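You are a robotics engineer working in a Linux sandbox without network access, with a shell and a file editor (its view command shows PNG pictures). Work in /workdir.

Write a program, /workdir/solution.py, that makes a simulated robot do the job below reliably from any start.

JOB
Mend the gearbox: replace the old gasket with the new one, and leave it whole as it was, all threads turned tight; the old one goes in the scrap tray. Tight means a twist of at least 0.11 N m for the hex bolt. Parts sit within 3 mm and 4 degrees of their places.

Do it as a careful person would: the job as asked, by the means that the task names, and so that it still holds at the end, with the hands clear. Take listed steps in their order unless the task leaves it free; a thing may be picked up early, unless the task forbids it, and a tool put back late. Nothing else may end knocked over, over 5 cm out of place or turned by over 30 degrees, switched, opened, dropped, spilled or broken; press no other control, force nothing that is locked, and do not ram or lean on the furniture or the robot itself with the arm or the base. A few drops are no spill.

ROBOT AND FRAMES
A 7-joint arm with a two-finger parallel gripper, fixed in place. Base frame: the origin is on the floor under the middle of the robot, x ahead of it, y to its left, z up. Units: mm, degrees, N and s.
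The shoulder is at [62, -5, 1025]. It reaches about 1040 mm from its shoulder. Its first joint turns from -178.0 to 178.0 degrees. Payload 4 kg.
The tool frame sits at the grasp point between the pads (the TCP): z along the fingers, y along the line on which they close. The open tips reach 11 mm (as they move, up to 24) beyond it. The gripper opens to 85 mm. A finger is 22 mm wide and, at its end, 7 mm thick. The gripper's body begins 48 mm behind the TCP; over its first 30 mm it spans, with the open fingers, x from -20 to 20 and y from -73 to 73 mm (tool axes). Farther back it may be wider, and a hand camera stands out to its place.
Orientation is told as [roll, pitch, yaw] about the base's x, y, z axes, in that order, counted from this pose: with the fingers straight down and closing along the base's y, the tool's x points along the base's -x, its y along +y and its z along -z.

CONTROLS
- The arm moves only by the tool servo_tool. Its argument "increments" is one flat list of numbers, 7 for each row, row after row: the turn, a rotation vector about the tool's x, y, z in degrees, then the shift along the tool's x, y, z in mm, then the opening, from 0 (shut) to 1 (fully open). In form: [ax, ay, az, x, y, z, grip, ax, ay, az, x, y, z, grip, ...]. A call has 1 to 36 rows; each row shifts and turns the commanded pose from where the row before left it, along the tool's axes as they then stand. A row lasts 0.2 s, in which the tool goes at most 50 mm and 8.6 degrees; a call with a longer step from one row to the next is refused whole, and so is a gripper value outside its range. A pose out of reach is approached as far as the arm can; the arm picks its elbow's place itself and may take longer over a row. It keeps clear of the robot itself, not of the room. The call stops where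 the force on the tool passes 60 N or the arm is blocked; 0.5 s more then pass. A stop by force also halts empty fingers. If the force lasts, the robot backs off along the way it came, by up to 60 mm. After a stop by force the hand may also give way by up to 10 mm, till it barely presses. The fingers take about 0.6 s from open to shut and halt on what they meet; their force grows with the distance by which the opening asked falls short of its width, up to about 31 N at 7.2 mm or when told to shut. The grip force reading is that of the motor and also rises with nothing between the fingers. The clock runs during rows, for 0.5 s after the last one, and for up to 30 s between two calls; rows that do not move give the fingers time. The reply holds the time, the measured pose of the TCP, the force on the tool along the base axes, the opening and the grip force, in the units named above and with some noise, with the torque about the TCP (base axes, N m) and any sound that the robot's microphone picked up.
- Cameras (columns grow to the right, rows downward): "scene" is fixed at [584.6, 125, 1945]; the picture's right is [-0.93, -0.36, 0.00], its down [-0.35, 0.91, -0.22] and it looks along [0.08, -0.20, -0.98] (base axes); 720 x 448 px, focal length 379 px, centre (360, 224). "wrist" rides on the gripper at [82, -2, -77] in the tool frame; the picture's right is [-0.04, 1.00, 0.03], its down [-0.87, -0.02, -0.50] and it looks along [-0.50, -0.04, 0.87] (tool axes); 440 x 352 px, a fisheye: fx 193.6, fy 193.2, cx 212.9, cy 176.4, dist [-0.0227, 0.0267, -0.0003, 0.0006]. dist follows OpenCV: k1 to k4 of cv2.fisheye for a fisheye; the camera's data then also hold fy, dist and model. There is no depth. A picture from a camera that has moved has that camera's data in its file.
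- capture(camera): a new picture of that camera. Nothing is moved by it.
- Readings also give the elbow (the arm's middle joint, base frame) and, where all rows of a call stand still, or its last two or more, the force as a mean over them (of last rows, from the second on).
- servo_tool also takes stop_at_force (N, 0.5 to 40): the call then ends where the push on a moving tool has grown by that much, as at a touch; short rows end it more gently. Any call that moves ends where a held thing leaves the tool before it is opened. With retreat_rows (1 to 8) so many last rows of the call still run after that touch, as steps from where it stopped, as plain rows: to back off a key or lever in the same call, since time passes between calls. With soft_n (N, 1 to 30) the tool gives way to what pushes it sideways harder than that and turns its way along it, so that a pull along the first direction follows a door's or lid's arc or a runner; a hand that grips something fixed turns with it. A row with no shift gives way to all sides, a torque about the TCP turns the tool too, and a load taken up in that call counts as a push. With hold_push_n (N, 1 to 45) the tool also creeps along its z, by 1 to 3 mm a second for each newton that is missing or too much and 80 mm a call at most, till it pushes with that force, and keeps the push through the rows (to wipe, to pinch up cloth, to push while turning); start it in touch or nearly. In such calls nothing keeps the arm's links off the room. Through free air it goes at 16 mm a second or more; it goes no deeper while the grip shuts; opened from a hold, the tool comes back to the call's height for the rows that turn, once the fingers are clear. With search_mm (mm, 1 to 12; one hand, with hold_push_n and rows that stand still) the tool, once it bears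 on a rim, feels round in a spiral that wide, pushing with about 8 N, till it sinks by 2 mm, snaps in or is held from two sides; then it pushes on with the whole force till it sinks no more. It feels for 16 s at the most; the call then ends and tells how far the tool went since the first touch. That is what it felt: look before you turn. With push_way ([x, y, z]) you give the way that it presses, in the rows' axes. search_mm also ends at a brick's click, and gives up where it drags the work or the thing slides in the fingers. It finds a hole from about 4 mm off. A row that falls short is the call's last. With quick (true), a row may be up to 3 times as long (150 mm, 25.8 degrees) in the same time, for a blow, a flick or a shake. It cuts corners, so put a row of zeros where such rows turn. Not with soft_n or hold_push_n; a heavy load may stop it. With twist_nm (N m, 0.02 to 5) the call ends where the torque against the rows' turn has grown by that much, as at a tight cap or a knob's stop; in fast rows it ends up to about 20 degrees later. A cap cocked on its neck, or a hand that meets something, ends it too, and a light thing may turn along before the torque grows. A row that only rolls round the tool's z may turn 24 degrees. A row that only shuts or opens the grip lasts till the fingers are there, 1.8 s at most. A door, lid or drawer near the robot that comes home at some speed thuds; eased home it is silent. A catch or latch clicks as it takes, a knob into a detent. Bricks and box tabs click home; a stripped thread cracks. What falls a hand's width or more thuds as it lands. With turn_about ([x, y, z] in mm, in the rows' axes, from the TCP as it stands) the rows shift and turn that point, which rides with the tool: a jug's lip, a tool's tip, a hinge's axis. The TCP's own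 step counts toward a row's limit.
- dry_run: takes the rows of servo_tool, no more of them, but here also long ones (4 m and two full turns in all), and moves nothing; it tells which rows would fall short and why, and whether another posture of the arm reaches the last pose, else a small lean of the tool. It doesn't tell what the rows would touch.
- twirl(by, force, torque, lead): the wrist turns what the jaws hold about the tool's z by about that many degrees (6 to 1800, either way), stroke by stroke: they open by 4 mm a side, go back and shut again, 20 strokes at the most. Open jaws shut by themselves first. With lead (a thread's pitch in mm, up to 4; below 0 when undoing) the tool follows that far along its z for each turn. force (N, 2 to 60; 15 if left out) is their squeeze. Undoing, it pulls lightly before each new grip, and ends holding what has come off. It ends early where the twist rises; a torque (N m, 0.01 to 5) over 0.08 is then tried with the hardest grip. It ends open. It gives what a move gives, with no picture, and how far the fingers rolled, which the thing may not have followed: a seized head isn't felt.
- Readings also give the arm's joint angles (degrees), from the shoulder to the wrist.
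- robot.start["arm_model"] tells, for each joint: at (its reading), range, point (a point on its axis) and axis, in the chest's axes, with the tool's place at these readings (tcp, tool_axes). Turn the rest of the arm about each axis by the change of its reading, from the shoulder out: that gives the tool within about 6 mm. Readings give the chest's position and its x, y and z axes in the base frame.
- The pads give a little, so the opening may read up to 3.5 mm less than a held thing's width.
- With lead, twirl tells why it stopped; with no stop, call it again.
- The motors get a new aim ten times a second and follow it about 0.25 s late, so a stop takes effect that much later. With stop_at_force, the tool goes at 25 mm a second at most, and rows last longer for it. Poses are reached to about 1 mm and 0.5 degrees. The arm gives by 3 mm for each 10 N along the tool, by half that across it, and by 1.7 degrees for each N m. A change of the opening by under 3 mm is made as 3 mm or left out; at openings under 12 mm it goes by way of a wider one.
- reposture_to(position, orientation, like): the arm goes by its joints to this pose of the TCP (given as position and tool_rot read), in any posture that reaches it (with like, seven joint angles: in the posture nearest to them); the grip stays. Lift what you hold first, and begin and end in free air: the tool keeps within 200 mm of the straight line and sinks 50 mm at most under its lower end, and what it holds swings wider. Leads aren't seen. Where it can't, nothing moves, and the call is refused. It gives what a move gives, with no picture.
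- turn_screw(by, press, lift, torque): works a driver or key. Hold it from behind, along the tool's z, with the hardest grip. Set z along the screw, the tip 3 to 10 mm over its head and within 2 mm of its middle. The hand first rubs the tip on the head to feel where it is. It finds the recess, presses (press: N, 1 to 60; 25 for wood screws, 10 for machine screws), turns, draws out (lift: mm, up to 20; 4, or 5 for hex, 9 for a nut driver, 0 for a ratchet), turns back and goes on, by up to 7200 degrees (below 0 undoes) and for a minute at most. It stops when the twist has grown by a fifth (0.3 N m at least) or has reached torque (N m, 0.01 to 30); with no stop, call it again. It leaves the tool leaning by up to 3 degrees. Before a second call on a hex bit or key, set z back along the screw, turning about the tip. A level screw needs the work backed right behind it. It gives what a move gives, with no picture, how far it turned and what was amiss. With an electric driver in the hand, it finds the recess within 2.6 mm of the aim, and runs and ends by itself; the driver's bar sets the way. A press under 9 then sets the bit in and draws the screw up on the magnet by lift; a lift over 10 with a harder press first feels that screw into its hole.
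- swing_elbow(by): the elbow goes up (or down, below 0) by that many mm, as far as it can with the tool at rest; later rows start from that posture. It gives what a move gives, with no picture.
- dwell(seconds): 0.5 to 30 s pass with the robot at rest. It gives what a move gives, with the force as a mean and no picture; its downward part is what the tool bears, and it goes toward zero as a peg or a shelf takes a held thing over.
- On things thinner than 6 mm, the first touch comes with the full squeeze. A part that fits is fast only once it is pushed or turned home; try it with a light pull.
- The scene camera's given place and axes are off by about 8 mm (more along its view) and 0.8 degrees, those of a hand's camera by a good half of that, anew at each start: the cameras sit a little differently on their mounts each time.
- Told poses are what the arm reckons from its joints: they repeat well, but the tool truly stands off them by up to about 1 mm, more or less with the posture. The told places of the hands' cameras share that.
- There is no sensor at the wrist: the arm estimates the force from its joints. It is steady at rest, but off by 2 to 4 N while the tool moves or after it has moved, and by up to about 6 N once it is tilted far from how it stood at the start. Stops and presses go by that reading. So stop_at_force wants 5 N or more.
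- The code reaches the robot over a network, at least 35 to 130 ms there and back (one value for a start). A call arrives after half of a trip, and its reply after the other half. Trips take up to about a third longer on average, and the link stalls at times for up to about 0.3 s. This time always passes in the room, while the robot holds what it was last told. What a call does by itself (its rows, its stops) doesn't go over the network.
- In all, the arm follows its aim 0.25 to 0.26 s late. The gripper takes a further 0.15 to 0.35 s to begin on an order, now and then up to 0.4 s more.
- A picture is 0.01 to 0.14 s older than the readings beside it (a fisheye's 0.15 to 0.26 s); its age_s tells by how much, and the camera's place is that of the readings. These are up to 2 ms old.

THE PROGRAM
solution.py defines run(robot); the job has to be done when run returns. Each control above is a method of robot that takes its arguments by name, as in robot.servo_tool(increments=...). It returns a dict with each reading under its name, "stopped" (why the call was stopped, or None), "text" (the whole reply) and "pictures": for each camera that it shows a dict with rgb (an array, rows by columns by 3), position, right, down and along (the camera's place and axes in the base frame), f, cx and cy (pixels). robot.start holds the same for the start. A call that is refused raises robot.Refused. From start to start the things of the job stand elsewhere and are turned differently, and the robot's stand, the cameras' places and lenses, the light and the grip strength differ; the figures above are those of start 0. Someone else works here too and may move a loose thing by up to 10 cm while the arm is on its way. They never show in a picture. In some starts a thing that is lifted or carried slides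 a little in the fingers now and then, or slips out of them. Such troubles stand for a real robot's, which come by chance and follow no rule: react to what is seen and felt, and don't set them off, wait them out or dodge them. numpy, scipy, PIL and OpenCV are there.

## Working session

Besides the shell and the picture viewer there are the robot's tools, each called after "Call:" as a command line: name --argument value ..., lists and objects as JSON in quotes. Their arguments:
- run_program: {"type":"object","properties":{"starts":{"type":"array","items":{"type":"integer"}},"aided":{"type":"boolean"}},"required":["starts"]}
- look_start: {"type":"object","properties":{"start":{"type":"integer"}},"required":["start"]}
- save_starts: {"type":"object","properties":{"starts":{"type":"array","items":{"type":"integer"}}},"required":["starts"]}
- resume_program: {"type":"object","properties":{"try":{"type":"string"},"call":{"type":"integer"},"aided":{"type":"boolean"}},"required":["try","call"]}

Start 0 reads:
t: 0.0
position: [353.3, 230.5, 1093.8]
tool_rot: [0.1, 0.0, -0.1]
contact_force: [0.1, 0.0, -0.1]
ft_torque: [0.01, 0.01, 0.01]
width: 85.2
gripper_force: 0.2
joint angles: [22.6, 9.2, -18.4, 88.1, 2.8, 83.1, 138.8]
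elbow: [122.0, 20.0, 1440.2]
chest position: [-0.0, -0.0, 1024.5]
chest axes: [[1.0, 0.0, 0.0], [0.0, 1.0, 0.0], [0.0, 0.0, 1.0]]
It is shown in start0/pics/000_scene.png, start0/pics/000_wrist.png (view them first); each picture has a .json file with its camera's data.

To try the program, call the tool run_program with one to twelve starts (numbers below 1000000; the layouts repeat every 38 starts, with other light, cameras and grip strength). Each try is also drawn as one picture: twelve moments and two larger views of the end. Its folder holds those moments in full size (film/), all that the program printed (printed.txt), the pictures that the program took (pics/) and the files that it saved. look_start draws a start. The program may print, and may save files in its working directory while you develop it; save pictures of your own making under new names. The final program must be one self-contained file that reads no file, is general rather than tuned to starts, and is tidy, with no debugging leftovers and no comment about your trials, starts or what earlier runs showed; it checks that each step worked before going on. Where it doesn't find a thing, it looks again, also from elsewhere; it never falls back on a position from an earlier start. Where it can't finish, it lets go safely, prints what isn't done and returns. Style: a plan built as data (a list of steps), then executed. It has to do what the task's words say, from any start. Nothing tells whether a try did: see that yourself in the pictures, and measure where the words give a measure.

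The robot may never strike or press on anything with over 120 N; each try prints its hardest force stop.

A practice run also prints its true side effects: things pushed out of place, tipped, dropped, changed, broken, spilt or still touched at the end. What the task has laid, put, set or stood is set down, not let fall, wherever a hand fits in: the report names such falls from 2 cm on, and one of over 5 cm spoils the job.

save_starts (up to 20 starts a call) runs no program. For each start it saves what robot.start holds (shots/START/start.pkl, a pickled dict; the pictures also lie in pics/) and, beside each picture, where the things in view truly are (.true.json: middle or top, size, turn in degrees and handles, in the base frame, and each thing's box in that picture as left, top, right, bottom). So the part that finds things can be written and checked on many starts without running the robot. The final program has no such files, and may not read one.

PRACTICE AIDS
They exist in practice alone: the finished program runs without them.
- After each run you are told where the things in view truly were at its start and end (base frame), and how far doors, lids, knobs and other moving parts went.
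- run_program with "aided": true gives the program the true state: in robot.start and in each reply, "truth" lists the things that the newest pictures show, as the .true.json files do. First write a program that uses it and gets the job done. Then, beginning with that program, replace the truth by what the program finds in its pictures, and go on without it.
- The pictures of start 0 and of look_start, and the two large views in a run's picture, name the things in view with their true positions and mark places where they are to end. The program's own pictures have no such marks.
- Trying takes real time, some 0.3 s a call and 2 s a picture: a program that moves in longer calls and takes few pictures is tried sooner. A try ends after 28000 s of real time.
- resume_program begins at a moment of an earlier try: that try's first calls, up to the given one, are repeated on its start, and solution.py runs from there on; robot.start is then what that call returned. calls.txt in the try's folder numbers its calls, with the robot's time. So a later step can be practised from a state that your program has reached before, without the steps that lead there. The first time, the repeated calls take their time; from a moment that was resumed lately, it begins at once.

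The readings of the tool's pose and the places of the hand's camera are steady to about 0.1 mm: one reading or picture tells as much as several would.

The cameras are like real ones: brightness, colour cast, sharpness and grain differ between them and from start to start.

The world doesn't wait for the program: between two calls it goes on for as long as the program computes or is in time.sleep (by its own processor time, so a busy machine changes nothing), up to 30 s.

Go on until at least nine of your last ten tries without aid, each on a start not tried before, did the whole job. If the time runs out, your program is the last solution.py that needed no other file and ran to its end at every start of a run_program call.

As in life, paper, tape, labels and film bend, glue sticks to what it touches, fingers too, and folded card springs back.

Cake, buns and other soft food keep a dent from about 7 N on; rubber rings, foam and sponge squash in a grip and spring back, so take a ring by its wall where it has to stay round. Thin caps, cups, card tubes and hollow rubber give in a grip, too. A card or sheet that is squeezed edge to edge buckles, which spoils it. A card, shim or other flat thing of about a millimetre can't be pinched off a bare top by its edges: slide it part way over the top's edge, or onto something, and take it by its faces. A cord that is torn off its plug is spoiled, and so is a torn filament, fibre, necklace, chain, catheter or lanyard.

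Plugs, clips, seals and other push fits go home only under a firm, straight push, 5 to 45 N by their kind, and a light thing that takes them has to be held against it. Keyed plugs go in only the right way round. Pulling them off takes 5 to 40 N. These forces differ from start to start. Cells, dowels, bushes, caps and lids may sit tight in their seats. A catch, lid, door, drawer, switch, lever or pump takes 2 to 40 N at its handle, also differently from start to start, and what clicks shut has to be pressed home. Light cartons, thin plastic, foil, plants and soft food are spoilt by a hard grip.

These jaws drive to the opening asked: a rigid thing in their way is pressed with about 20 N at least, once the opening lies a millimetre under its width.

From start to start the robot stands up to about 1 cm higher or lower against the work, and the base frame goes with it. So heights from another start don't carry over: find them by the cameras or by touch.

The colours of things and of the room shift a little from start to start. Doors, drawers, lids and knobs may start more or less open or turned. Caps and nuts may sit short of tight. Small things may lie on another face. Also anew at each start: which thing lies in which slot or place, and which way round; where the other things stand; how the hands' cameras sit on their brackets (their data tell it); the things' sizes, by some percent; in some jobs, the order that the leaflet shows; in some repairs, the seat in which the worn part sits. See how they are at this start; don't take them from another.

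```bash
cd /workdir && ls -laR . | head -50 && cat start0/pics/*.json && nproc && python3 -c "import cv2, numpy, scipy; print(cv2.__version__, numpy.__version__, scipy.__version__)"; pip list 2>/dev/null
```

```text
.:
total 16
drwxr-xr-x  4 agent agent 4096 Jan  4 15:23 .
drwxr-xr-x 22 root  root  4096 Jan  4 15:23 ..
drwxr-xr-x  2 agent agent 4096 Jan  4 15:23 pics
drwxr-xr-x  3 agent agent 4096 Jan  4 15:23 start0

./pics:
total 8
drwxr-xr-x 2 agent agent 4096 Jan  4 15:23 .
drwxr-xr-x 4 agent agent 4096 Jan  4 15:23 ..

./start0:
total 12
drwxr-xr-x 3 agent agent 4096 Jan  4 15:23 .
drwxr-xr-x 4 agent agent 4096 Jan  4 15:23 ..
drwxr-xr-x 2 agent agent 4096 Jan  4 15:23 pics

./start0/pics:
total 744
drwxr-xr-x 2 agent agent   4096 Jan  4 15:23 .
drwxr-xr-x 3 agent agent   4096 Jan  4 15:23 ..
-rw-r--r-- 1 agent agent    196 Jan  1  1970 000_scene.json
-rw-r--r-- 1 agent agent 525827 Jan  1  1970 000_scene.png
-rw-r--r-- 1 agent agent    275 Jan  1  1970 000_wrist.json
-rw-r--r-- 1 agent agent 214021 Jan  1  1970 000_wrist.png
{"position": [584.6, 125.0, 1945.0], "right": [-0.9318, -0.363, 0.0], "down": [-0.3542, 0.9093, -0.2185], "along": [0.0793, -0.2036, -0.9758], "f": 379.3, "cx": 360.0, "cy": 224.0, "age_s": 0.037}{"position": [271.1, 228.6, 1170.7], "right": [0.0399, 0.9989, -0.0224], "down": [0.8667, -0.0235, 0.4982], "along": [0.4972, -0.0393, -0.8667], "f": 193.6, "cx": 212.9, "cy": 176.4, "fy": 193.2, "dist": [-0.0227, 0.0267, -0.0003, 0.0006], "model": "fisheye", "age_s": 0.229}2
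4.12.0 2.3.5 1.16.1
```

View /workdir/start0/pics/000_scene.png

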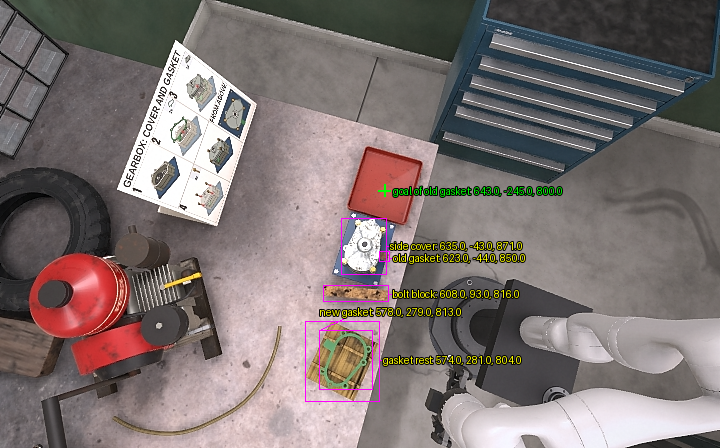

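View /workdir/start0/pics/000_wrist.png

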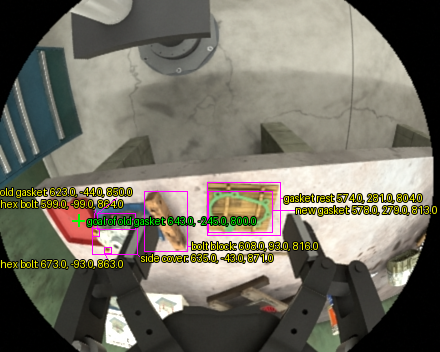

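Call:
save_starts --starts '[0,1,2,3,4,5,6,7,8,9,10,11,12,13,14,15,16,17,18,19]'

```text
shots/0: start.pkl, pics/000_scene.true.json, pics/000_wrist.true.json
shots/1: start.pkl, pics/000_scene.true.json, pics/000_wrist.true.json
shots/2: start.pkl, pics/000_scene.true.json, pics/000_wrist.true.json
shots/3: start.pkl, pics/000_scene.true.json, pics/000_wrist.true.json
shots/4: start.pkl, pics/000_scene.true.json, pics/000_wrist.true.json
shots/5: start.pkl, pics/000_scene.true.json, pics/000_wrist.true.json
shots/6: start.pkl, pics/000_scene.true.json, pics/000_wrist.true.json
shots/7: start.pkl, pics/000_scene.true.json, pics/000_wrist.true.json
shots/8: start.pkl, pics/000_scene.true.json, pics/000_wrist.true.json
shots/9: start.pkl, pics/000_scene.true.json, pics/000_wrist.true.json
shots/10: start.pkl, pics/000_scene.true.json, pics/000_wrist.true.json
shots/11: start.pkl, pics/000_scene.true.json, pics/000_wrist.true.json
shots/12: start.pkl, pics/000_scene.true.json, pics/000_wrist.true.json
shots/13: start.pkl, pics/000_scene.true.json, pics/000_wrist.true.json
shots/14: start.pkl, pics/000_scene.true.json, pics/000_wrist.true.json
shots/15: start.pkl, pics/000_scene.true.json, pics/000_wrist.true.json
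shots/16: start.pkl, pics/000_scene.true.json, pics/000_wrist.true.json
shots/17: start.pkl, pics/000_scene.true.json, pics/000_wrist.true.json
shots/18: start.pkl, pics/000_scene.true.json, pics/000_wrist.true.json
shots/19: start.pkl, pics/000_scene.true.json, pics/000_wrist.true.json
```

Call:
look_start --start 1

```text
t: 0.0
position: [405.1, -217.6, 1129.5]
tool_rot: [-0.1, -0.1, 0.1]
contact_force: [0.0, -0.1, 0.0]
ft_torque: [-0.01, 0.0, 0.0]
width: 85.2
gripper_force: 0.0
joint angles: [-12.0, 13.1, 27.4, 77.2, -6.0, 91.0, -141.3]
elbow: [155.1, -26.0, 1434.0]
chest position: [-0.1, -0.0, 1024.6]
chest axes: [[1.0, 0.0005, 0.0], [-0.0005, 1.0, 0.0], [0.0, 0.0, 1.0]]
pictures: runs/002_start1/pics/000_scene.png, runs/002_start1/pics/000_wrist.png
```

```bash
cd /workdir && ls shots/0 shots/0/pics; cat shots/0/pics/*.true.json; echo; python3 -c "
import pickle
d=pickle.load(open('shots/0/start.pkl','rb'))
for k,v in d.items():
    if k!='pictures': print(k, v)
for k,v in d['pictures'].items(): print(k, {a:(b if a!='rgb' else b.shape) for a,b in v.items()})
"
```

```text
shots/0:
pics
start.pkl

shots/0/pics:
000_scene.json
000_scene.png
000_scene.true.json
000_wrist.json
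000_wrist.png
000_wrist.true.json
{"time_s": 0.0, "things": [{"name": "new gasket", "centre": [578.0, 279.0, 813.0], "size": [158.0, 130.0, 2.0], "yaw": 80.0, "tilt": 0, "foot_top_z": [812.0, 814.0], "box": [319, 330, 372, 389]}, {"name": "side cover", "centre": [635.0, -43.0, 871.0], "size": [158.0, 107.0, 40.0], "yaw": -85.0, "tilt": 0, "foot_top_z": [851.0, 891.0], "box": [341, 218, 386, 274]}, {"name": "hex bolt", "centre": [673.0, -93.0, 863.0], "size": [16.0, 16.0, 42.0], "yaw": -85.0, "tilt": 0, "foot_top_z": [842.0, 884.0]}, {"name": "hex bolt", "centre": [599.0, -99.0, 864.0], "size": [16.0, 16.0, 42.0], "yaw": 83.0, "tilt": 0, "foot_top_z": [843.0, 884.0]}, {"name": "old gasket", "centre": [623.0, -44.0, 850.0], "size": [158.0, 130.0, 2.0], "yaw": -85.0, "tilt": 0, "foot_top_z": [849.0, 851.0], "box": [379, 251, 389, 261]}, {"name": "scrap", "top": [643.0, -245.0, 800.0], "size": [204.0, 181.0], "yaw": -85.0}, {"name": "gasket rest", "centre": [574.0, 281.0, 804.0], "size": [169.0, 151.0, 16.0], "yaw": -94.0, "tilt": 0, "foot_top_z": [796.0, 812.0], "box": [305, 321, 379, 401]}, {"name": "bolt block", "centre": [608.0, 93.0, 816.0], "size": [39.0, 182.0, 29.0], "yaw": 109.0, "tilt": 90, "foot_top_z": [796.0, 835.0], "box": [323, 285, 388, 301]}]}{"time_s": 0.0, "things": [{"name": "new gasket", "centre": [578.0, 279.0, 813.0], "size": [158.0, 130.0, 2.0], "yaw": 80.0, "tilt": 0, "foot_top_z": [812.0, 814.0], "box": [208, 191, 272, 232]}, {"name": "side cover", "centre": [635.0, -43.0, 871.0], "size": [158.0, 107.0, 40.0], "yaw": -85.0, "tilt": 0, "foot_top_z": [851.0, 891.0], "box": [92, 219, 137, 254]}, {"name": "hex bolt", "centre": [673.0, -93.0, 863.0], "size": [16.0, 16.0, 42.0], "yaw": -85.0, "tilt": 0, "foot_top_z": [842.0, 884.0], "box": [104, 247, 111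, 253]}, {"name": "hex bolt", "centre": [599.0, -99.0, 864.0], "size": [16.0, 16.0, 42.0], "yaw": 83.0, "tilt": 0, "foot_top_z": [843.0, 884.0], "box": [92, 228, 99, 236]}, {"name": "old gasket", "centre": [623.0, -44.0, 850.0], "size": [158.0, 130.0, 2.0], "yaw": -85.0, "tilt": 0, "foot_top_z": [849.0, 851.0], "box": [97, 213, 135, 229]}, {"name": "scrap", "top": [643.0, -245.0, 800.0], "size": [204.0, 181.0], "yaw": -85.0}, {"name": "gasket rest", "centre": [574.0, 281.0, 804.0], "size": [169.0, 151.0, 16.0], "yaw": -94.0, "tilt": 0, "foot_top_z": [796.0, 812.0], "box": [207, 182, 280, 235]}, {"name": "bolt block", "centre": [608.0, 93.0, 816.0], "size": [39.0, 182.0, 29.0], "yaw": 109.0, "tilt": 90, "foot_top_z": [796.0, 835.0], "box": [144, 191, 187, 251]}]}
stopped None
text t: 0.0
position: [353.3, 230.5, 1093.8]
tool_rot: [0.1, 0.0, -0.1]
contact_force: [0.1, 0.0, -0.1]
ft_torque: [0.01, 0.01, 0.01]
width: 85.2
gripper_force: 0.2
joint angles: [22.6, 9.2, -18.4, 88.1, 2.8, 83.1, 138.8]
elbow: [122.0, 20.0, 1440.2]
chest position: [-0.0, -0.0, 1024.5]
chest axes: [[1.0, 0.0, 0.0], [0.0, 1.0, 0.0], [0.0, 0.0, 1.0]]
t 0.0
position [353.3, 230.5, 1093.8]
tool_rot [0.1, 0.0, -0.1]
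contact_force [0.1, 0.0, -0.1]
ft_torque [0.01, 0.01, 0.01]
width 85.2
gripper_force 0.2
joint angles [22.6, 9.2, -18.4, 88.1, 2.8, 83.1, 138.8]
elbow [122.0, 20.0, 1440.2]
chest position [-0.0, -0.0, 1024.5]
chest axes [[1.0, 0.0, 0.0], [0.0, 1.0, 0.0], [0.0, 0.0, 1.0]]
arm_model {'at': [22.58, 9.2, -18.4, 88.14, 2.84, 83.08, 138.83], 'range': [[-175.0, 175.0], [-126.0, 126.0], [-175.0, 175.0], [2.0, 145.0], [-175.0, 175.0], [-117.0, 117.0], [-175.0, 175.0]], 'point': [[60.0, 0.0, -128.4], [62.1, -5.0, 0.0], [95.6, 2.1, 207.7], [122.5, 19.8, 415.7], [274.2, 160.7, 391.1], [353.4, 230.0, 378.4], [353.2, 230.4, 210.9]], 'axis': [[0.0, 0.0, 1.0], [-0.384, 0.9233, 0.0], [-0.1477, -0.0614, -0.9871], [-0.6521, 0.7564, 0.0505], [-0.748, -0.6528, 0.1196], [-0.6574, 0.7535, 0.0012], [0.0002, -0.0015, 1.0]], 'slides': [False, False, False, False, False, False, False], 'tcp': [353.2, 230.6, 68.9], 'tool_axes': [[-1.0, 0.0011, 0.0002], [0.0011, 1.0, 0.0015], [-0.0002, 0.0015, -1.0]]}
scene {'position': array([ 584.6,  125. , 1945. ]), 'right': array([-0.9318, -0.363 ,  0.    ]), 'down': array([-0.3542,  0.9093, -0.2185]), 'along': array([ 0.0793, -0.2036, -0.9758]), 'f': 379.3, 'cx': 360.0, 'cy': 224.0, 'age_s': 0.037, 'rgb': (448, 720, 3)}
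wrist {'position': array([ 271.1,  228.6, 1170.7]), 'right': array([ 0.0399,  0.9989, -0.0224]), 'down': array([ 0.8667, -0.0235,  0.4982]), 'along': array([ 0.4972, -0.0393, -0.8667]), 'f': 193.6, 'cx': 212.9, 'cy': 176.4, 'fy': 193.2, 'dist': array([-0.0227,  0.0267, -0.0003,  0.0006]), 'model': 'fisheye', 'age_s': 0.229, 'rgb': (352, 440, 3)}
```

View /workdir/runs/002_start1/pics/000_scene.png

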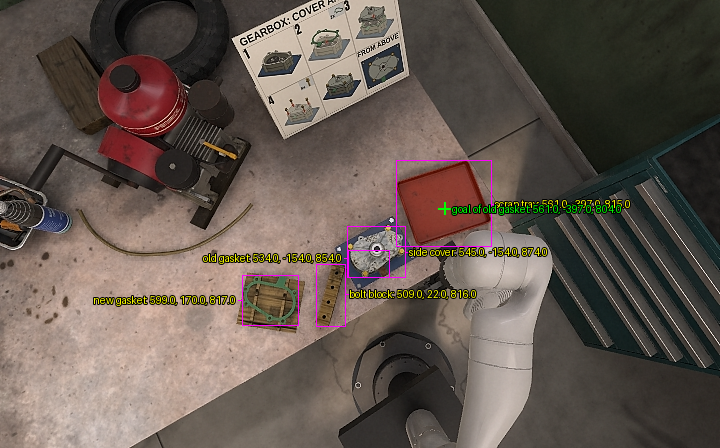

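Call:
save_starts --starts '[20,21,22,23,24,25,26,27,28,29,30,31,32,33,34,35,36,37]'

```text
shots/20: start.pkl, pics/000_scene.true.json, pics/000_wrist.true.json
shots/21: start.pkl, pics/000_scene.true.json, pics/000_wrist.true.json
shots/22: start.pkl, pics/000_scene.true.json, pics/000_wrist.true.json
shots/23: start.pkl, pics/000_scene.true.json, pics/000_wrist.true.json
shots/24: start.pkl, pics/000_scene.true.json, pics/000_wrist.true.json
shots/25: start.pkl, pics/000_scene.true.json, pics/000_wrist.true.json
shots/26: start.pkl, pics/000_scene.true.json, pics/000_wrist.true.json
shots/27: start.pkl, pics/000_scene.true.json, pics/000_wrist.true.json
shots/28: start.pkl, pics/000_scene.true.json, pics/000_wrist.true.json
shots/29: start.pkl, pics/000_scene.true.json, pics/000_wrist.true.json
shots/30: start.pkl, pics/000_scene.true.json, pics/000_wrist.true.json
shots/31: start.pkl, pics/000_scene.true.json, pics/000_wrist.true.json
shots/32: start.pkl, pics/000_scene.true.json, pics/000_wrist.true.json
shots/33: start.pkl, pics/000_scene.true.json, pics/000_wrist.true.json
shots/34: start.pkl, pics/000_scene.true.json, pics/000_wrist.true.json
shots/35: start.pkl, pics/000_scene.true.json, pics/000_wrist.true.json
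shots/36: start.pkl, pics/000_scene.true.json, pics/000_wrist.true.json
shots/37: start.pkl, pics/000_scene.true.json, pics/000_wrist.true.json
```

```bash
cd /workdir && mkdir -p tmp && cat > tmp/survey.py <<'E'
import pickle, json, numpy as np, cv2
for s in range(38):
    d=pickle.load(open(f'shots/{s}/start.pkl','rb'))
    T={}
    for c in ('scene','wrist'):
        for t in json.load(open(f'shots/{s}/pics/000_{c}.true.json'))['things']:
            T[(t['name'],tuple(t.get('centre',t.get('top'))))]=t
    print(s,'tcp',d['position'],'cam',d['pictures']['scene']['position'],d['pictures']['scene']['f'], d['joint angles'])
    for k in sorted(T):
        t=T[k]; print('    ',k[0],k[1],t['size'],t['yaw'],t.get('tilt'),t.get('foot_top_z'))
for g in range(4):
    ims=[pickle.load(open(f'shots/{s}/start.pkl','rb'))['pictures']['scene']['rgb'] for s in range(g*9,g*9+9)]
    im=np.vstack([np.hstack(ims[i*3:i*3+3]) for i in range(3)])
    cv2.imwrite(f'tmp/sheet{g}.png',im[...,::-1])
E
python3 tmp/survey.py | head -150
```

```text
0 tcp [353.3, 230.5, 1093.8] cam [ 584.6  125.  1945. ] 379.3 [22.6, 9.2, -18.4, 88.1, 2.8, 83.1, 138.8]
     bolt block (608.0, 93.0, 816.0) [39.0, 182.0, 29.0] 109.0 90 [796.0, 835.0]
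     gasket rest (574.0, 281.0, 804.0) [169.0, 151.0, 16.0] -94.0 0 [796.0, 812.0]
     hex bolt (599.0, -99.0, 864.0) [16.0, 16.0, 42.0] 83.0 0 [843.0, 884.0]
     hex bolt (673.0, -93.0, 863.0) [16.0, 16.0, 42.0] -85.0 0 [842.0, 884.0]
     new gasket (578.0, 279.0, 813.0) [158.0, 130.0, 2.0] 80.0 0 [812.0, 814.0]
     old gasket (623.0, -44.0, 850.0) [158.0, 130.0, 2.0] -85.0 0 [849.0, 851.0]
     scrap (643.0, -245.0, 800.0) [204.0, 181.0] -85.0 None None
     side cover (635.0, -43.0, 871.0) [158.0, 107.0, 40.0] -85.0 0 [851.0, 891.0]
1 tcp [405.1, -217.6, 1129.5] cam [ 466.1  -42.1 1911.5] 378.4 [-12.0, 13.1, 27.4, 77.2, -6.0, 91.0, -141.3]
     bolt block (509.0, 22.0, 816.0) [36.0, 168.0, 31.0] -138.0 0 [800.0, 831.0]
     hex bolt (503.0, -205.0, 867.0) [16.0, 16.0, 41.0] -178.0 0 [847.0, 888.0]
     hex bolt (504.0, -89.0, 868.0) [16.0, 16.0, 41.0] -59.0 0 [847.0, 888.0]
     hex bolt (576.0, -209.0, 868.0) [16.0, 16.0, 41.0] 84.0 0 [848.0, 889.0]
     hex bolt (587.0, -94.0, 869.0) [16.0, 16.0, 41.0] -132.0 0 [848.0, 889.0]
     new gasket (599.0, 170.0, 817.0) [157.0, 129.0, 2.0] 36.0 0 [816.0, 818.0]
     old gasket (534.0, -154.0, 854.0) [157.0, 129.0, 2.0] -93.0 0 [853.0, 854.0]
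     scrap (561.0, -397.0, 804.0) [223.0, 193.0] -104.0 None None
     scrap tray (561.0, -397.0, 815.0) [229.0, 199.0, 28.0] -104.0 0 [801.0, 829.0]
     side cover (545.0, -154.0, 874.0) [157.0, 106.0, 40.0] -93.0 0 [854.0, 894.0]
2 tcp [271.3, 260.4, 1164.3] cam [ 586.6   49.6 2005.2] 322.0 [49.3, 3.1, -1.5, 81.7, 0.1, 95.2, 129.2]
     new gasket (745.0, 339.0, 815.0) [161.0, 133.0, 2.0] 71.0 0 [814.0, 816.0]
     old gasket (681.0, -18.0, 854.0) [161.0, 133.0, 2.0] -93.0 0 [853.0, 855.0]
     scrap (708.0, -275.0, 803.0) [205.0, 166.0] -103.0 None None
     side cover (693.0, -19.0, 875.0) [161.0, 109.0, 41.0] -93.0 0 [855.0, 896.0]
3 tcp [340.7, 243.2, 1103.3] cam [ 591.4    4.4 1954. ] 357.8 [30.8, 8.5, -11.8, 86.9, 1.7, 84.8, 137.4]
     hex bolt (626.0, -45.0, 863.0) [16.0, 16.0, 42.0] -91.0 0 [842.0, 884.0]
     hex bolt (628.0, -161.0, 863.0) [16.0, 16.0, 42.0] -91.0 0 [842.0, 884.0]
     hex bolt (702.0, -163.0, 865.0) [16.0, 16.0, 42.0] -132.0 0 [844.0, 886.0]
     new gasket (697.0, 229.0, 813.0) [159.0, 131.0, 2.0] -120.0 0 [812.0, 814.0]
     old gasket (658.0, -109.0, 850.0) [159.0, 131.0, 2.0] -91.0 0 [849.0, 850.0]
     scrap (666.0, -341.0, 800.0) [225.0, 194.0] -82.0 None None
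     side cover (670.0, -109.0, 871.0) [159.0, 107.0, 40.0] -91.0 0 [850.0, 891.0]
4 tcp [375.0, -34.9, 1184.3] cam [ 599.3 -117.3 1930.9] 390.9 [104.6, -29.1, 67.9, 81.9, 28.3, 107.6, 149.8]
     hex bolt (573.0, -111.0, 870.0) [17.0, 17.0, 43.0] -37.0 0 [849.0, 892.0]
     hex bolt (579.0, 10.0, 871.0) [17.0, 17.0, 43.0] 168.0 0 [849.0, 893.0]
     new gasket (671.0, 261.0, 818.0) [164.0, 136.0, 2.0] -61.0 0 [817.0, 818.0]
     old gasket (607.0, -59.0, 855.0) [164.0, 136.0, 2.0] -95.0 0 [855.0, 856.0]
     scrap (602.0, -292.0, 803.0) [203.0, 166.0] -109.0 None None
     side cover (620.0, -60.0, 877.0) [164.0, 111.0, 42.0] -95.0 0 [856.0, 898.0]
5 tcp [422.4, 126.8, 1079.1] cam [ 375.6 -259.9 1868.2] 448.0 [-27.3, 20.5, -65.1, 87.7, 18.6, 83.7, 141.4]
     bolt block (574.0, 59.0, 808.0) [34.0, 161.0, 31.0] -91.0 0 [792.0, 823.0]
     gasket rest (588.0, 226.0, 800.0) [173.0, 136.0, 15.0] -104.0 0 [792.0, 807.0]
     hex bolt (498.0, -19.0, 859.0) [16.0, 16.0, 42.0] 29.0 0 [838.0, 880.0]
     hex bolt (511.0, -134.0, 860.0) [16.0, 16.0, 42.0] 46.0 0 [839.0, 881.0]
     hex bolt (581.0, -13.0, 859.0) [16.0, 16.0, 42.0] 118.0 0 [838.0, 880.0]
     hex bolt (584.0, -129.0, 859.0) [16.0, 16.0, 42.0] -86.0 0 [838.0, 879.0]
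     new gasket (586.0, 222.0, 808.0) [158.0, 130.0, 2.0] -121.0 0 [807.0, 809.0]
     old gasket (535.0, -80.0, 846.0) [158.0, 130.0, 2.0] -86.0 0 [845.0, 846.0]
     scrap (571.0, -303.0, 796.0) [209.0, 189.0] -97.0 None None
     side cover (547.0, -79.0, 866.0) [158.0, 107.0, 40.0] -86.0 0 [846.0, 887.0]
6 tcp [415.3, -196.8, 1138.1] cam [ 239.6   78.9 2218.9] 615.4 [-14.2, 12.7, 20.0, 75.7, -4.3, 92.4, -146.3]
     bolt block (568.0, 91.0, 828.0) [37.0, 174.0, 29.0] -101.0 90 [809.0, 846.0]
     hex bolt (547.0, 22.0, 875.0) [16.0, 16.0, 41.0] -87.0 0 [855.0, 896.0]
     hex bolt (558.0, -92.0, 878.0) [16.0, 16.0, 41.0] -117.0 0 [857.0, 898.0]
     hex bolt (629.0, 27.0, 878.0) [16.0, 16.0, 41.0] -95.0 0 [857.0, 898.0]
     hex bolt (631.0, -88.0, 876.0) [16.0, 16.0, 41.0] -108.0 0 [856.0, 897.0]
     new gasket (651.0, 311.0, 827.0) [156.0, 129.0, 1.0] 56.0 0 [826.0, 827.0]
     old gasket (583.0, -38.0, 862.0) [156.0, 129.0, 1.0] -87.0 0 [862.0, 863.0]
     scrap (686.0, -264.0, 813.0) [233.0, 172.0] -96.0 None None
     scrap tray (686.0, -264.0, 825.0) [239.0, 177.0, 31.0] -96.0 0 [809.0, 840.0]
     side cover (595.0, -38.0, 883.0) [156.0, 106.0, 40.0] -87.0 0 [863.0, 903.0]
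7 tcp [375.7, 22.5, 1158.8] cam [ 420.2  -81.5 1854. ] 615.4 [111.2, -27.4, 69.7, 87.1, 26.2, 101.7, 141.9]
     hex bolt (631.0, -50.0, 859.0) [16.0, 16.0, 42.0] -94.0 0 [837.0, 880.0]
     hex bolt (634.0, 68.0, 858.0) [16.0, 16.0, 42.0] -94.0 0 [837.0, 880.0]
     hex bolt (705.0, -55.0, 859.0) [16.0, 16.0, 42.0] 88.0 0 [838.0, 880.0]
     hex bolt (718.0, 63.0, 858.0) [16.0, 16.0, 42.0] -94.0 0 [837.0, 880.0]
     new gasket (710.0, 326.0, 809.0) [160.0, 132.0, 2.0] -97.0 0 [808.0, 810.0]
     old gasket (663.0, 2.0, 845.0) [160.0, 132.0, 2.0] -94.0 0 [845.0, 846.0]
     scrap (746.0, -235.0, 795.0) [209.0, 178.0] -50.0 None None
     side cover (674.0, 1.0, 866.0) [160.0, 108.0, 41.0] -94.0 0 [846.0, 887.0]
8 tcp [436.6, -293.3, 1076.5] cam [ 544.4 -148.4 1891.7] 443.8 [-23.2, 23.5, 23.9, 72.5, -9.3, 85.8, -134.0]
     hex bolt (500.0, 19.0, 866.0) [16.0, 16.0, 42.0] 145.0 0 [846.0, 887.0]
     hex bolt (507.0, -98.0, 866.0) [16.0, 16.0, 42.0] -31.0 0 [845.0, 887.0]
     hex bolt (580.0, -97.0, 865.0) [16.0, 16.0, 42.0] -89.0 0 [844.0, 885.0]
     hex bolt (583.0, 20.0, 865.0) [16.0, 16.0, 42.0] -169.0 0 [845.0, 886.0]
     new gasket (579.0, 310.0, 814.0) [158.0, 130.0, 2.0] 131.0 0 [813.0, 814.0]
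     old gasket (534.0, -44.0, 852.0) [158.0, 130.0, 2.0] -89.0 0 [851.0, 852.0]
     scrap (585.0, -270.0, 802.0) [221.0, 184.0] -93.0 None None
     scrap tray (585.0, -270.0, 812.0) [227.0, 191.0, 28.0] -93.0 0 [798.0, 826.0]
     side cover (546.0, -44.0, 872.0) [158.0, 107.0, 40.0] -89.0 0 [852.0, 893.0]
9 tcp [416.9, -246.3, 1094.8] cam [ 480.2 -183.9 1884.2] 456.7 [-11.2, 17.9, 33.8, 78.4, -9.8, 86.8, -135.9]
     bolt block (541.0, -11.0, 826.0) [35.0, 167.0, 31.0] 89.0 90 [809.0, 844.0]
     hex bolt (519.0, -70.0, 876.0) [16.0, 16.0, 42.0] -91.0 0 [855.0, 897.0]
     hex bolt (522.0, -188.0, 878.0) [16.0, 16.0, 42.0] -10.0 0 [857.0, 899.0]
     hex bolt (596.0, -189.0, 878.0) [16.0, 16.0, 42.0] -17.0 0 [857.0, 899.0]
     hex bolt (603.0, -71.0, 877.0) [16.0, 16.0, 42.0] -151.0 0 [856.0, 898.0]
     new gasket (618.0, 184.0, 824.0) [160.0, 132.0, 2.0] 123.0 0 [824.0, 825.0]
     old gasket (551.0, -134.0, 863.0) [160.0, 132.0, 2.0] -91.0 0 [862.0, 864.0]
     scrap (591.0, -381.0, 813.0) [223.0, 177.0] -99.0 None None
     scrap tray (591.0, -381.0, 824.0) [229.0, 183.0, 30.0] -99.0 0 [809.0, 838.0]
     side cover (563.0, -135.0, 884.0) [160.0, 108.0, 41.0] -91.0 0 [864.0, 905.0]
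10 tcp [375.2, -31.8, 1173.3] cam [ 364.1  140.5 1887.1] 398.8 [105.6, -30.7, 66.9, 84.1, 29.4, 106.6, 147.3]
     hex bolt (560.0, 75.0, 862.0) [16.0, 16.0, 42.0] 88.0 0 [840.0, 883.0]
     hex bolt (576.0, -42.0, 860.0) [16.0, 16.0, 42.0] -84.0 0 [839.0, 881.0]
     hex bolt (645.0, 84.0, 861.0) [16.0, 16.0, 42.0] 112.0 0 [839.0, 882.0]
     hex bolt (651.0, -35.0, 861.0) [16.0, 16.0, 42.0] -80.0 0 [840.0, 882.0]
     new gasket (557.0, 354.0, 808.0) [161.0, 133.0, 2.0] -55.0 0 [807.0, 809.0]
     old gasket (600.0, 14.0, 847.0) [161.0, 133.0, 2.0] -84.0 0 [846.0, 847.0]
     scrap (673.0, -203.0, 796.0) [224.0, 166.0] -77.0 None None
     side cover (612.0, 15.0, 868.0) [161.0, 109.0, 41.0] -84.0 0 [847.0, 888.0]
11 tcp [435.6, -145.3, 1135.4] cam [ 629.9  -28.2 1917.6] 353.5 [1.5, 12.7, 30.4, 77.0, -6.4, 92.1, -151.9]
     bolt block (639.0, 35.0, 806.0) [36.0, 168.0, 30.0] -68.0 0 [790.0, 821.0]
     hex bolt (627.0, -200.0, 858.0) [16.0, 16.0, 41.0] 89.0 0 [837.0, 878.0]
     new gasket (719.0, 204.0, 808.0) [156.0, 128.0, 1.0] -133.0 0 [807.0, 809.0]
     old gasket (656.0, -149.0, 843.0) [156.0, 128.0, 1.0] -92.0 0 [843.0, 844.0]
     scrap (712.0, -383.0, 794.0) [209.0, 168.0] -72.0 None None
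     side cover (667.0, -149.0, 864.0) [156.0, 105.0, 40.0] -92.0 0 [844.0, 884.0]
12 tcp [354.4, -292.8, 1148.7] cam [ 681.6 -323.1 1915.7] 504.9 [-35.6, 13.9, 13.0, 71.7, -3.1, 94.7, -132.0]
     hex bolt (662.0, -22.0, 866.0) [16.0, 16.0, 42.0] -88.0 0 [845.0, 887.0]
     hex bolt (670.0, -138.0, 866.0) [16.0, 16.0, 42.0] -88.0 0 [845.0, 887.0]
     hex bolt (744.0, -136.0, 867.0) [16.0, 16.0, 42.0] 3.0 0 [847.0, 888.0]
     hex bolt (746.0, -20.0, 866.0) [16.0, 16.0, 42.0] -88.0 0 [845.0, 887.0]
     new gasket (722.0, 204.0, 817.0) [158.0, 130.0, 2.0] -94.0 0 [816.0, 818.0]
     old gasket (697.0, -85.0, 853.0) [158.0, 130.0, 2.0] -88.0 0 [852.0, 854.0]
     scrap (745.0, -319.0, 803.0) [235.0, 168.0] -79.0 None None
     side cover (709.0, -84.0, 874.0) [158.0, 107.0, 40.0] -88.0 0 [854.0, 894.0]
13 tcp [423.8, -178.5, 1141.7] cam [ 479.3 -154.4 1890.8] 386.1 [-5.1, 12.9, 28.6, 75.4, -6.1, 93.2, -147.3]
     bolt block (568.0, 35.0, 814.0) [39.0, 183.0, 29.0] 78.0 90 [794.0, 833.0]
     hex bolt (521.0, -35.0, 861.0) [16.0, 16.0, 41.0] -150.0 0 [841.0, 882.0]
     hex bolt (524.0, -150.0, 861.0) [16.0, 16.0, 41.0] 39.0 0 [840.0, 881.0]
     hex bolt (596.0, -152.0, 861.0) [16.0, 16.0, 41.0] -146.0 0 [841.0, 882.0]
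     hex bolt (604.0, -37.0, 862.0) [16.0, 16.0, 41.0] 17.0 0 [841.0, 882.0]
     new gasket (613.0, 198.0, 812.0) [156.0, 129.0, 1.0] -92.0 0 [811.0, 813.0]
     old gasket (553.0, -98.0, 847.0) [156.0, 129.0, 1.0] -91.0 0 [847.0, 848.0]
     scrap (552.0, -351.0, 798.0) [203.0, 170.0] -100.0 None None
     scrap tray (552.0, -351.0, 810.0) [209.0, 176.0, 31.0] -100.0 0 [794.0, 825.0]
     side cover (564.0, -99.0, 868.0) [156.0, 106.0, 40.0] -91.0 0 [848.0, 888.0]
14 tcp [440.1, -319.1, 1096.2] cam [ 463.7  -84.1 1851. ] 473.6 [-32.4, 25.6, 13.6, 64.5, -5.7, 90.5, -135.3]
     bolt block (598.0, -2.0, 820.0) [34.0, 161.0, 32.0] -96.0 0 [804.0, 836.0]
     hex bolt (540.0, -193.0, 876.0) [17.0, 17.0, 43.0] -136.0 0 [854.0, 898.0]
     hex bolt (547.0, -71.0, 875.0) [17.0, 17.0, 43.0] 128.0 0 [853.0, 896.0]
     hex bolt (616.0, -200.0, 876.0) [17.0, 17.0, 43.0] -108.0 0 [855.0, 898.0]
     hex bolt (634.0, -80.0, 874.0) [17.0, 17.0, 43.0] -96.0 0 [852.0, 896.0]
     new gasket (655.0, 162.0, 821.0) [165.0, 136.0, 2.0] -98.0 0 [820.0, 822.0]
     old gasket (575.0, -140.0, 860.0) [165.0, 136.0, 2.0] -96.0 0 [859.0, 861.0]
     scrap (616.0, -380.0, 809.0) [210.0, 183.0] -77.0 None None
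     scrap tray (616.0, -380.0, 820.0) [216.0, 189.0, 32.0] -77.0 0 [804.0, 837.0]
     side cover (587.0, -142.0, 882.0) [165.0, 112.0, 42.0] -96.0 0 [861.0, 903.0]
15 tcp [376.1, -15.5, 1127.9] cam [ 571.1  -85.2 1893.5] 478.1 [109.0, -34.5, 66.3, 92.7, 32.1, 101.0, 139.6]
     bolt block (601.0, 102.0, 818.0) [35.0, 167.0, 29.0] -108.0 90 [800.0, 835.0]
     hex bolt (590.0, 0.0, 869.0) [17.0, 17.0, 43.0] -87.0 0 [847.0, 890.0]
     hex bolt (600.0, -120.0, 870.0) [17.0, 17.0, 43.0] -162.0 0 [848.0, 891.0]
     hex bolt (676.0, -116.0, 869.0) [17.0, 17.0, 43.0] 124.0 0 [848.0, 891.0]
     hex bolt (676.0, 4.0, 869.0) [17.0, 17.0, 43.0] -87.0 0 [847.0, 890.0]
     new gasket (659.0, 249.0, 816.0) [163.0, 134.0, 2.0] 63.0 0 [815.0, 817.0]
     old gasket (627.0, -64.0, 855.0) [163.0, 134.0, 2.0] -87.0 0 [854.0, 856.0]
     scrap (687.0, -301.0, 804.0) [233.0, 168.0] -80.0 None None
     side cover (639.0, -63.0, 877.0) [163.0, 110.0, 41.0] -87.0 0 [856.0, 898.0]
16 tcp [453.9, -75.8, 1145.6] cam [ 525.6  129.6 1824.4] 390.7 [13.8, 12.6, 33.2, 75.6, -6.8, 93.8, -161.6]Traceback (most recent call last):
  File "/workdir/tmp/survey.py", line 8, in <module>
    print(s,'tcp',d['position'],'cam',d['pictures']['scene']['position'],d['pictures']['scene']['f'], d['joint angles'])
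    ~~~~~^^^^^^^^^^^^^^^^^^^^^^^^^^^^^^^^^^^^^^^^^^^^^^^^^^^^^^^^^^^^^^^^^^^^^^^^^^^^^^^^^^^^^^^^^^^^^^^^^^^^^^^^^^^^^^^
BrokenPipeError: [Errno 32] Broken pipe
```

View /workdir/tmp/sheet0.png

```text
The path /workdir/tmp/sheet0.png does not exist. Please provide a valid path.
```

```bash
cd /workdir && python3 tmp/survey.py > tmp/survey.txt; grep -v "hex bolt" tmp/survey.txt | grep -v "old gasket" | grep -v "scrap tray" | sed -n '85,220p' | cut -c1-110
```

```text
     scrap (568.0, -270.0, 796.0) [207.0, 182.0] -93.0 None None
     side cover (552.0, -33.0, 867.0) [159.0, 108.0, 40.0] -91.0 0 [847.0, 887.0]
18 tcp [415.7, -307.8, 1100.1] cam [ 636.1  156.5 1869.7] 432.4 [-29.0, 22.0, 19.3, 69.8, -7.1, 89.4, -132.9]
     new gasket (608.0, 174.0, 811.0) [157.0, 129.0, 2.0] 80.0 0 [810.0, 812.0]
     scrap (661.0, -373.0, 798.0) [204.0, 173.0] -110.0 None None
     side cover (655.0, -124.0, 868.0) [157.0, 106.0, 40.0] -90.0 0 [848.0, 888.0]
19 tcp [242.7, -287.7, 1132.8] cam [ 531.6  -50.3 1971.5] 366.3 [-57.6, 3.6, 0.3, 86.8, 0.0, 89.6, -122.1]
     new gasket (718.0, 193.0, 818.0) [159.0, 131.0, 2.0] 44.0 0 [818.0, 819.0]
     scrap (649.0, -361.0, 805.0) [218.0, 174.0] -107.0 None None
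     side cover (671.0, -115.0, 876.0) [159.0, 108.0, 41.0] -95.0 0 [855.0, 896.0]
20 tcp [356.1, -121.1, 1172.5] cam [ 663.8  -42.4 1960.3] 430.7 [-13.0, 0.8, 9.7, 82.5, -0.2, 96.7, -157.3]
     new gasket (761.0, 344.0, 815.0) [157.0, 129.0, 2.0] -104.0 0 [814.0, 816.0]
     scrap (724.0, -229.0, 802.0) [203.0, 187.0] -94.0 None None
     side cover (699.0, 8.0, 872.0) [157.0, 106.0, 40.0] -92.0 0 [852.0, 892.0]
21 tcp [456.9, 110.4, 1070.0] cam [ 576.3 -471.9 1710.7] 522.6 [-26.0, 25.0, -63.3, 84.4, 22.4, 84.2, 142.7]
     bolt block (638.0, 198.0, 810.0) [36.0, 172.0, 31.0] 92.0 90 [792.0, 828.0]
     gasket rest (708.0, 347.0, 800.0) [158.0, 148.0, 16.0] -72.0 0 [792.0, 808.0]
     new gasket (707.0, 354.0, 809.0) [163.0, 135.0, 2.0] 107.0 0 [808.0, 809.0]
     scrap (703.0, -185.0, 796.0) [216.0, 180.0] -81.0 None None
     side cover (666.0, 33.0, 869.0) [163.0, 111.0, 42.0] -90.0 0 [848.0, 890.0]
22 tcp [457.1, 51.7, 1113.5] cam [ 471.2 -322.9 1873.8] 481.3 [-36.8, 23.4, -67.7, 79.2, 21.6, 91.4, 151.3]
     bolt block (654.0, -24.0, 819.0) [34.0, 160.0, 29.0] -107.0 0 [805.0, 834.0]
     gasket rest (746.0, 90.0, 813.0) [170.0, 148.0, 17.0] -98.0 0 [805.0, 822.0]
     new gasket (743.0, 87.0, 823.0) [167.0, 138.0, 2.0] 60.0 0 [822.0, 824.0]
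     scrap (633.0, -421.0, 809.0) [220.0, 167.0] -97.0 None None
     side cover (650.0, -188.0, 884.0) [167.0, 113.0, 42.0] -97.0 0 [862.0, 905.0]
23 tcp [362.2, 102.2, 1140.9] cam [ 470.5   66.4 1899.6] 370.1 [119.2, -19.9, 75.8, 90.1, 19.3, 94.7, 137.4]
     bolt block (543.0, 171.0, 808.0) [38.0, 179.0, 28.0] -100.0 0 [794.0, 822.0]
     gasket rest (552.0, 301.0, 802.0) [162.0, 131.0, 17.0] -100.0 0 [794.0, 810.0]
     new gasket (553.0, 299.0, 811.0) [160.0, 132.0, 2.0] -98.0 0 [810.0, 812.0]
     scrap (641.0, -221.0, 798.0) [206.0, 167.0] -91.0 None None
     side cover (554.0, -6.0, 869.0) [160.0, 108.0, 41.0] -85.0 0 [849.0, 890.0]
24 tcp [264.3, -267.8, 1113.0] cam [ 574.8   -4.3 1986.1] 383.8 [-51.8, 3.1, 1.1, 90.9, -0.1, 86.0, -127.0]
     new gasket (717.0, 277.0, 823.0) [164.0, 135.0, 2.0] 136.0 0 [822.0, 824.0]
     scrap (701.0, -297.0, 810.0) [207.0, 176.0] -104.0 None None
     side cover (708.0, -66.0, 884.0) [164.0, 111.0, 42.0] -91.0 0 [863.0, 904.0]
25 tcp [393.3, 237.9, 1148.7] cam [ 506.5 -103.9 1890. ] 463.2 [29.5, 13.5, -8.0, 72.3, 1.9, 94.3, 142.9]
     bolt block (645.0, 126.0, 812.0) [35.0, 163.0, 30.0] -107.0 0 [796.0, 827.0]
     new gasket (738.0, 235.0, 813.0) [158.0, 131.0, 2.0] 82.0 0 [812.0, 814.0]
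     scrap (706.0, -292.0, 801.0) [218.0, 189.0] -101.0 None None
     side cover (673.0, -49.0, 871.0) [158.0, 107.0, 40.0] -91.0 0 [851.0, 891.0]
26 tcp [419.3, -169.5, 1139.8] cam [ 575.   -88.8 1922.7] 403.2 [-1.8, 11.8, 31.0, 77.3, -6.1, 92.5, -148.0]
     new gasket (665.0, 257.0, 809.0) [165.0, 136.0, 2.0] 85.0 0 [808.0, 810.0]
     scrap (613.0, -299.0, 797.0) [209.0, 178.0] -88.0 None None
     side cover (620.0, -60.0, 871.0) [165.0, 112.0, 42.0] -88.0 0 [850.0, 892.0]
27 tcp [377.6, 263.2, 1161.3] cam [ 479.9  -39.7 1878.2] 436.6 [38.7, 13.8, -1.2, 69.4, 0.3, 96.8, 140.3]
     bolt block (584.0, 101.0, 807.0) [37.0, 175.0, 31.0] -76.0 0 [791.0, 823.0]
     gasket rest (635.0, 252.0, 799.0) [173.0, 142.0, 15.0] -76.0 0 [791.0, 806.0]
     new gasket (634.0, 255.0, 807.0) [161.0, 133.0, 2.0] 123.0 0 [806.0, 808.0]
     scrap (609.0, -270.0, 795.0) [218.0, 180.0] -85.0 None None
     side cover (581.0, -47.0, 867.0) [161.0, 109.0, 41.0] -88.0 0 [847.0, 888.0]
28 tcp [311.4, 211.2, 1177.2] cam [ 490.4   45.1 1963.5] 430.3 [39.7, 2.3, -0.1, 80.2, 0.0, 97.6, 140.3]
     new gasket (681.0, 289.0, 821.0) [159.0, 131.0, 2.0] -136.0 0 [820.0, 822.0]
     scrap (648.0, -266.0, 807.0) [226.0, 185.0] -95.0 None None
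     side cover (587.0, -48.0, 879.0) [159.0, 108.0, 41.0] -95.0 0 [858.0, 899.0]
29 tcp [376.2, -13.0, 1129.6] cam [ 422.7   15.6 1891. ] 455.7 [109.0, -34.2, 66.4, 92.4, 31.6, 100.9, 139.9]
     bolt block (583.0, 233.0, 818.0) [35.0, 164.0, 32.0] -64.0 0 [802.0, 834.0]
     new gasket (591.0, 383.0, 819.0) [160.0, 132.0, 2.0] 127.0 0 [818.0, 819.0]
     scrap (577.0, -149.0, 806.0) [231.0, 181.0] -77.0 None None
     side cover (541.0, 78.0, 877.0) [160.0, 108.0, 41.0] -86.0 0 [857.0, 897.0]
30 tcp [451.0, -89.6, 1090.3] cam [ 253.   168.8 1865. ] 445.8 [12.8, 12.9, 33.6, 85.3, -7.2, 83.9, -159.1]
     new gasket (499.0, 419.0, 812.0) [156.0, 128.0, 1.0] 136.0 0 [811.0, 813.0]
     scrap (562.0, -129.0, 798.0) [229.0, 171.0] -82.0 None None
     side cover (569.0, 108.0, 868.0) [156.0, 105.0, 40.0] -85.0 0 [848.0, 888.0]
31 tcp [404.4, -199.5, 1150.3] cam [ 466.3  -75.4 1895.1] 510.0 [-15.9, 11.5, 18.9, 74.8, -3.7, 94.3, -145.6]
     new gasket (656.0, 276.0, 820.0) [158.0, 131.0, 2.0] 102.0 0 [819.0, 821.0]
     scrap (632.0, -227.0, 806.0) [210.0, 188.0] -91.0 None None
     side cover (606.0, -8.0, 877.0) [158.0, 107.0, 40.0] -93.0 0 [857.0, 898.0]
32 tcp [416.3, 168.5, 1064.3] cam [ 526.3  302.9 1859.6] 435.0 [-10.0, 17.3, -47.4, 88.5, 12.9, 79.9, 141.7]
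     bolt block (562.0, 194.0, 809.0) [36.0, 171.0, 31.0] -125.0 90 [791.0, 827.0]
     gasket rest (565.0, 360.0, 800.0) [168.0, 135.0, 17.0] -99.0 0 [791.0, 808.0]
     new gasket (564.0, 355.0, 809.0) [156.0, 128.0, 1.0] -96.0 0 [808.0, 809.0]
     scrap (619.0, -177.0, 795.0) [211.0, 166.0] -98.0 None None
     side cover (555.0, 54.0, 864.0) [156.0, 105.0, 40.0] -89.0 0 [845.0, 884.0]
33 tcp [448.9, 96.6, 1084.8] cam [ 584.2   19.5 1917.2] 375.5 [-33.1, 28.0, -75.1, 83.8, 27.0, 88.7, 139.2]
     bolt block (713.0, 43.0, 809.0) [39.0, 182.0, 28.0] -70.0 0 [795.0, 823.0]
     gasket rest (712.0, 197.0, 803.0) [151.0, 137.0, 16.0] -81.0 0 [795.0, 811.0]
     new gasket (717.0, 208.0, 812.0) [159.0, 131.0, 2.0] 94.0 0 [811.0, 813.0]
     scrap (658.0, -389.0, 799.0) [215.0, 185.0] -94.0 None None
     side cover (686.0, -142.0, 870.0) [159.0, 107.0, 40.0] -94.0 0 [850.0, 890.0]
34 tcp [250.3, -281.2, 1170.3] cam [ 507.3 -238.4 1919.3] 450.5 [-45.6, 3.4, 11.5, 80.3, -0.7, 96.4, -123.0]
     new gasket (585.0, 250.0, 819.0) [156.0, 128.0, 1.0] -81.0 0 [819.0, 820.0]
     scrap (620.0, -321.0, 808.0) [226.0, 176.0] -88.0 None None
     side cover (598.0, -74.0, 877.0) [156.0, 105.0, 40.0] -92.0 0 [857.0, 897.0]
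35 tcp [348.7, -300.0, 1071.7] cam [ 446.3  258.9 1821.6] 414.7 [-46.0, 14.6, 0.4, 84.7, -0.1, 80.7, -133.6]
     new gasket (596.0, 244.0, 809.0) [165.0, 136.0, 2.0] 118.0 0 [808.0, 810.0]
     scrap (582.0, -327.0, 797.0) [234.0, 177.0] -74.0 None None
     side cover (535.0, -90.0, 870.0) [165.0, 111.0, 42.0] -93.0 0 [849.0, 891.0]
36 tcp [459.5, 23.9, 1105.5] cam [ 575.3  -85.2 1913.5] 453.5 [-40.7, 23.1, -66.6, 80.6, 21.1, 89.7, 155.7]
     bolt block (674.0, 73.0, 808.0) [36.0, 170.0, 29.0] -110.0 0 [793.0, 823.0]
     gasket rest (690.0, 209.0, 802.0) [172.0, 139.0, 16.0] -107.0 0 [793.0, 810.0]
     new gasket (688.0, 206.0, 811.0) [162.0, 134.0, 2.0] -120.0 0 [810.0, 811.0]
     scrap (648.0, -337.0, 797.0) [233.0, 189.0] -91.0 None None
     side cover (644.0, -110.0, 870.0) [162.0, 110.0, 41.0] -90.0 0 [849.0, 891.0]
37 tcp [376.1, 19.3, 1157.9] cam [ 625.3 -337.5 1892.6] 524.2 [111.1, -27.7, 69.7, 87.1, 26.5, 101.9, 142.0]
     new gasket (779.0, 269.0, 816.0) [163.0, 134.0, 2.0] -95.0 0 [816.0, 817.0]
     scrap (676.0, -239.0, 804.0) [234.0, 187.0] -100.0 None None
     side cover (700.0, -12.0, 877.0) [163.0, 110.0, 41.0] -93.0 0 [856.0, 898.0]
```

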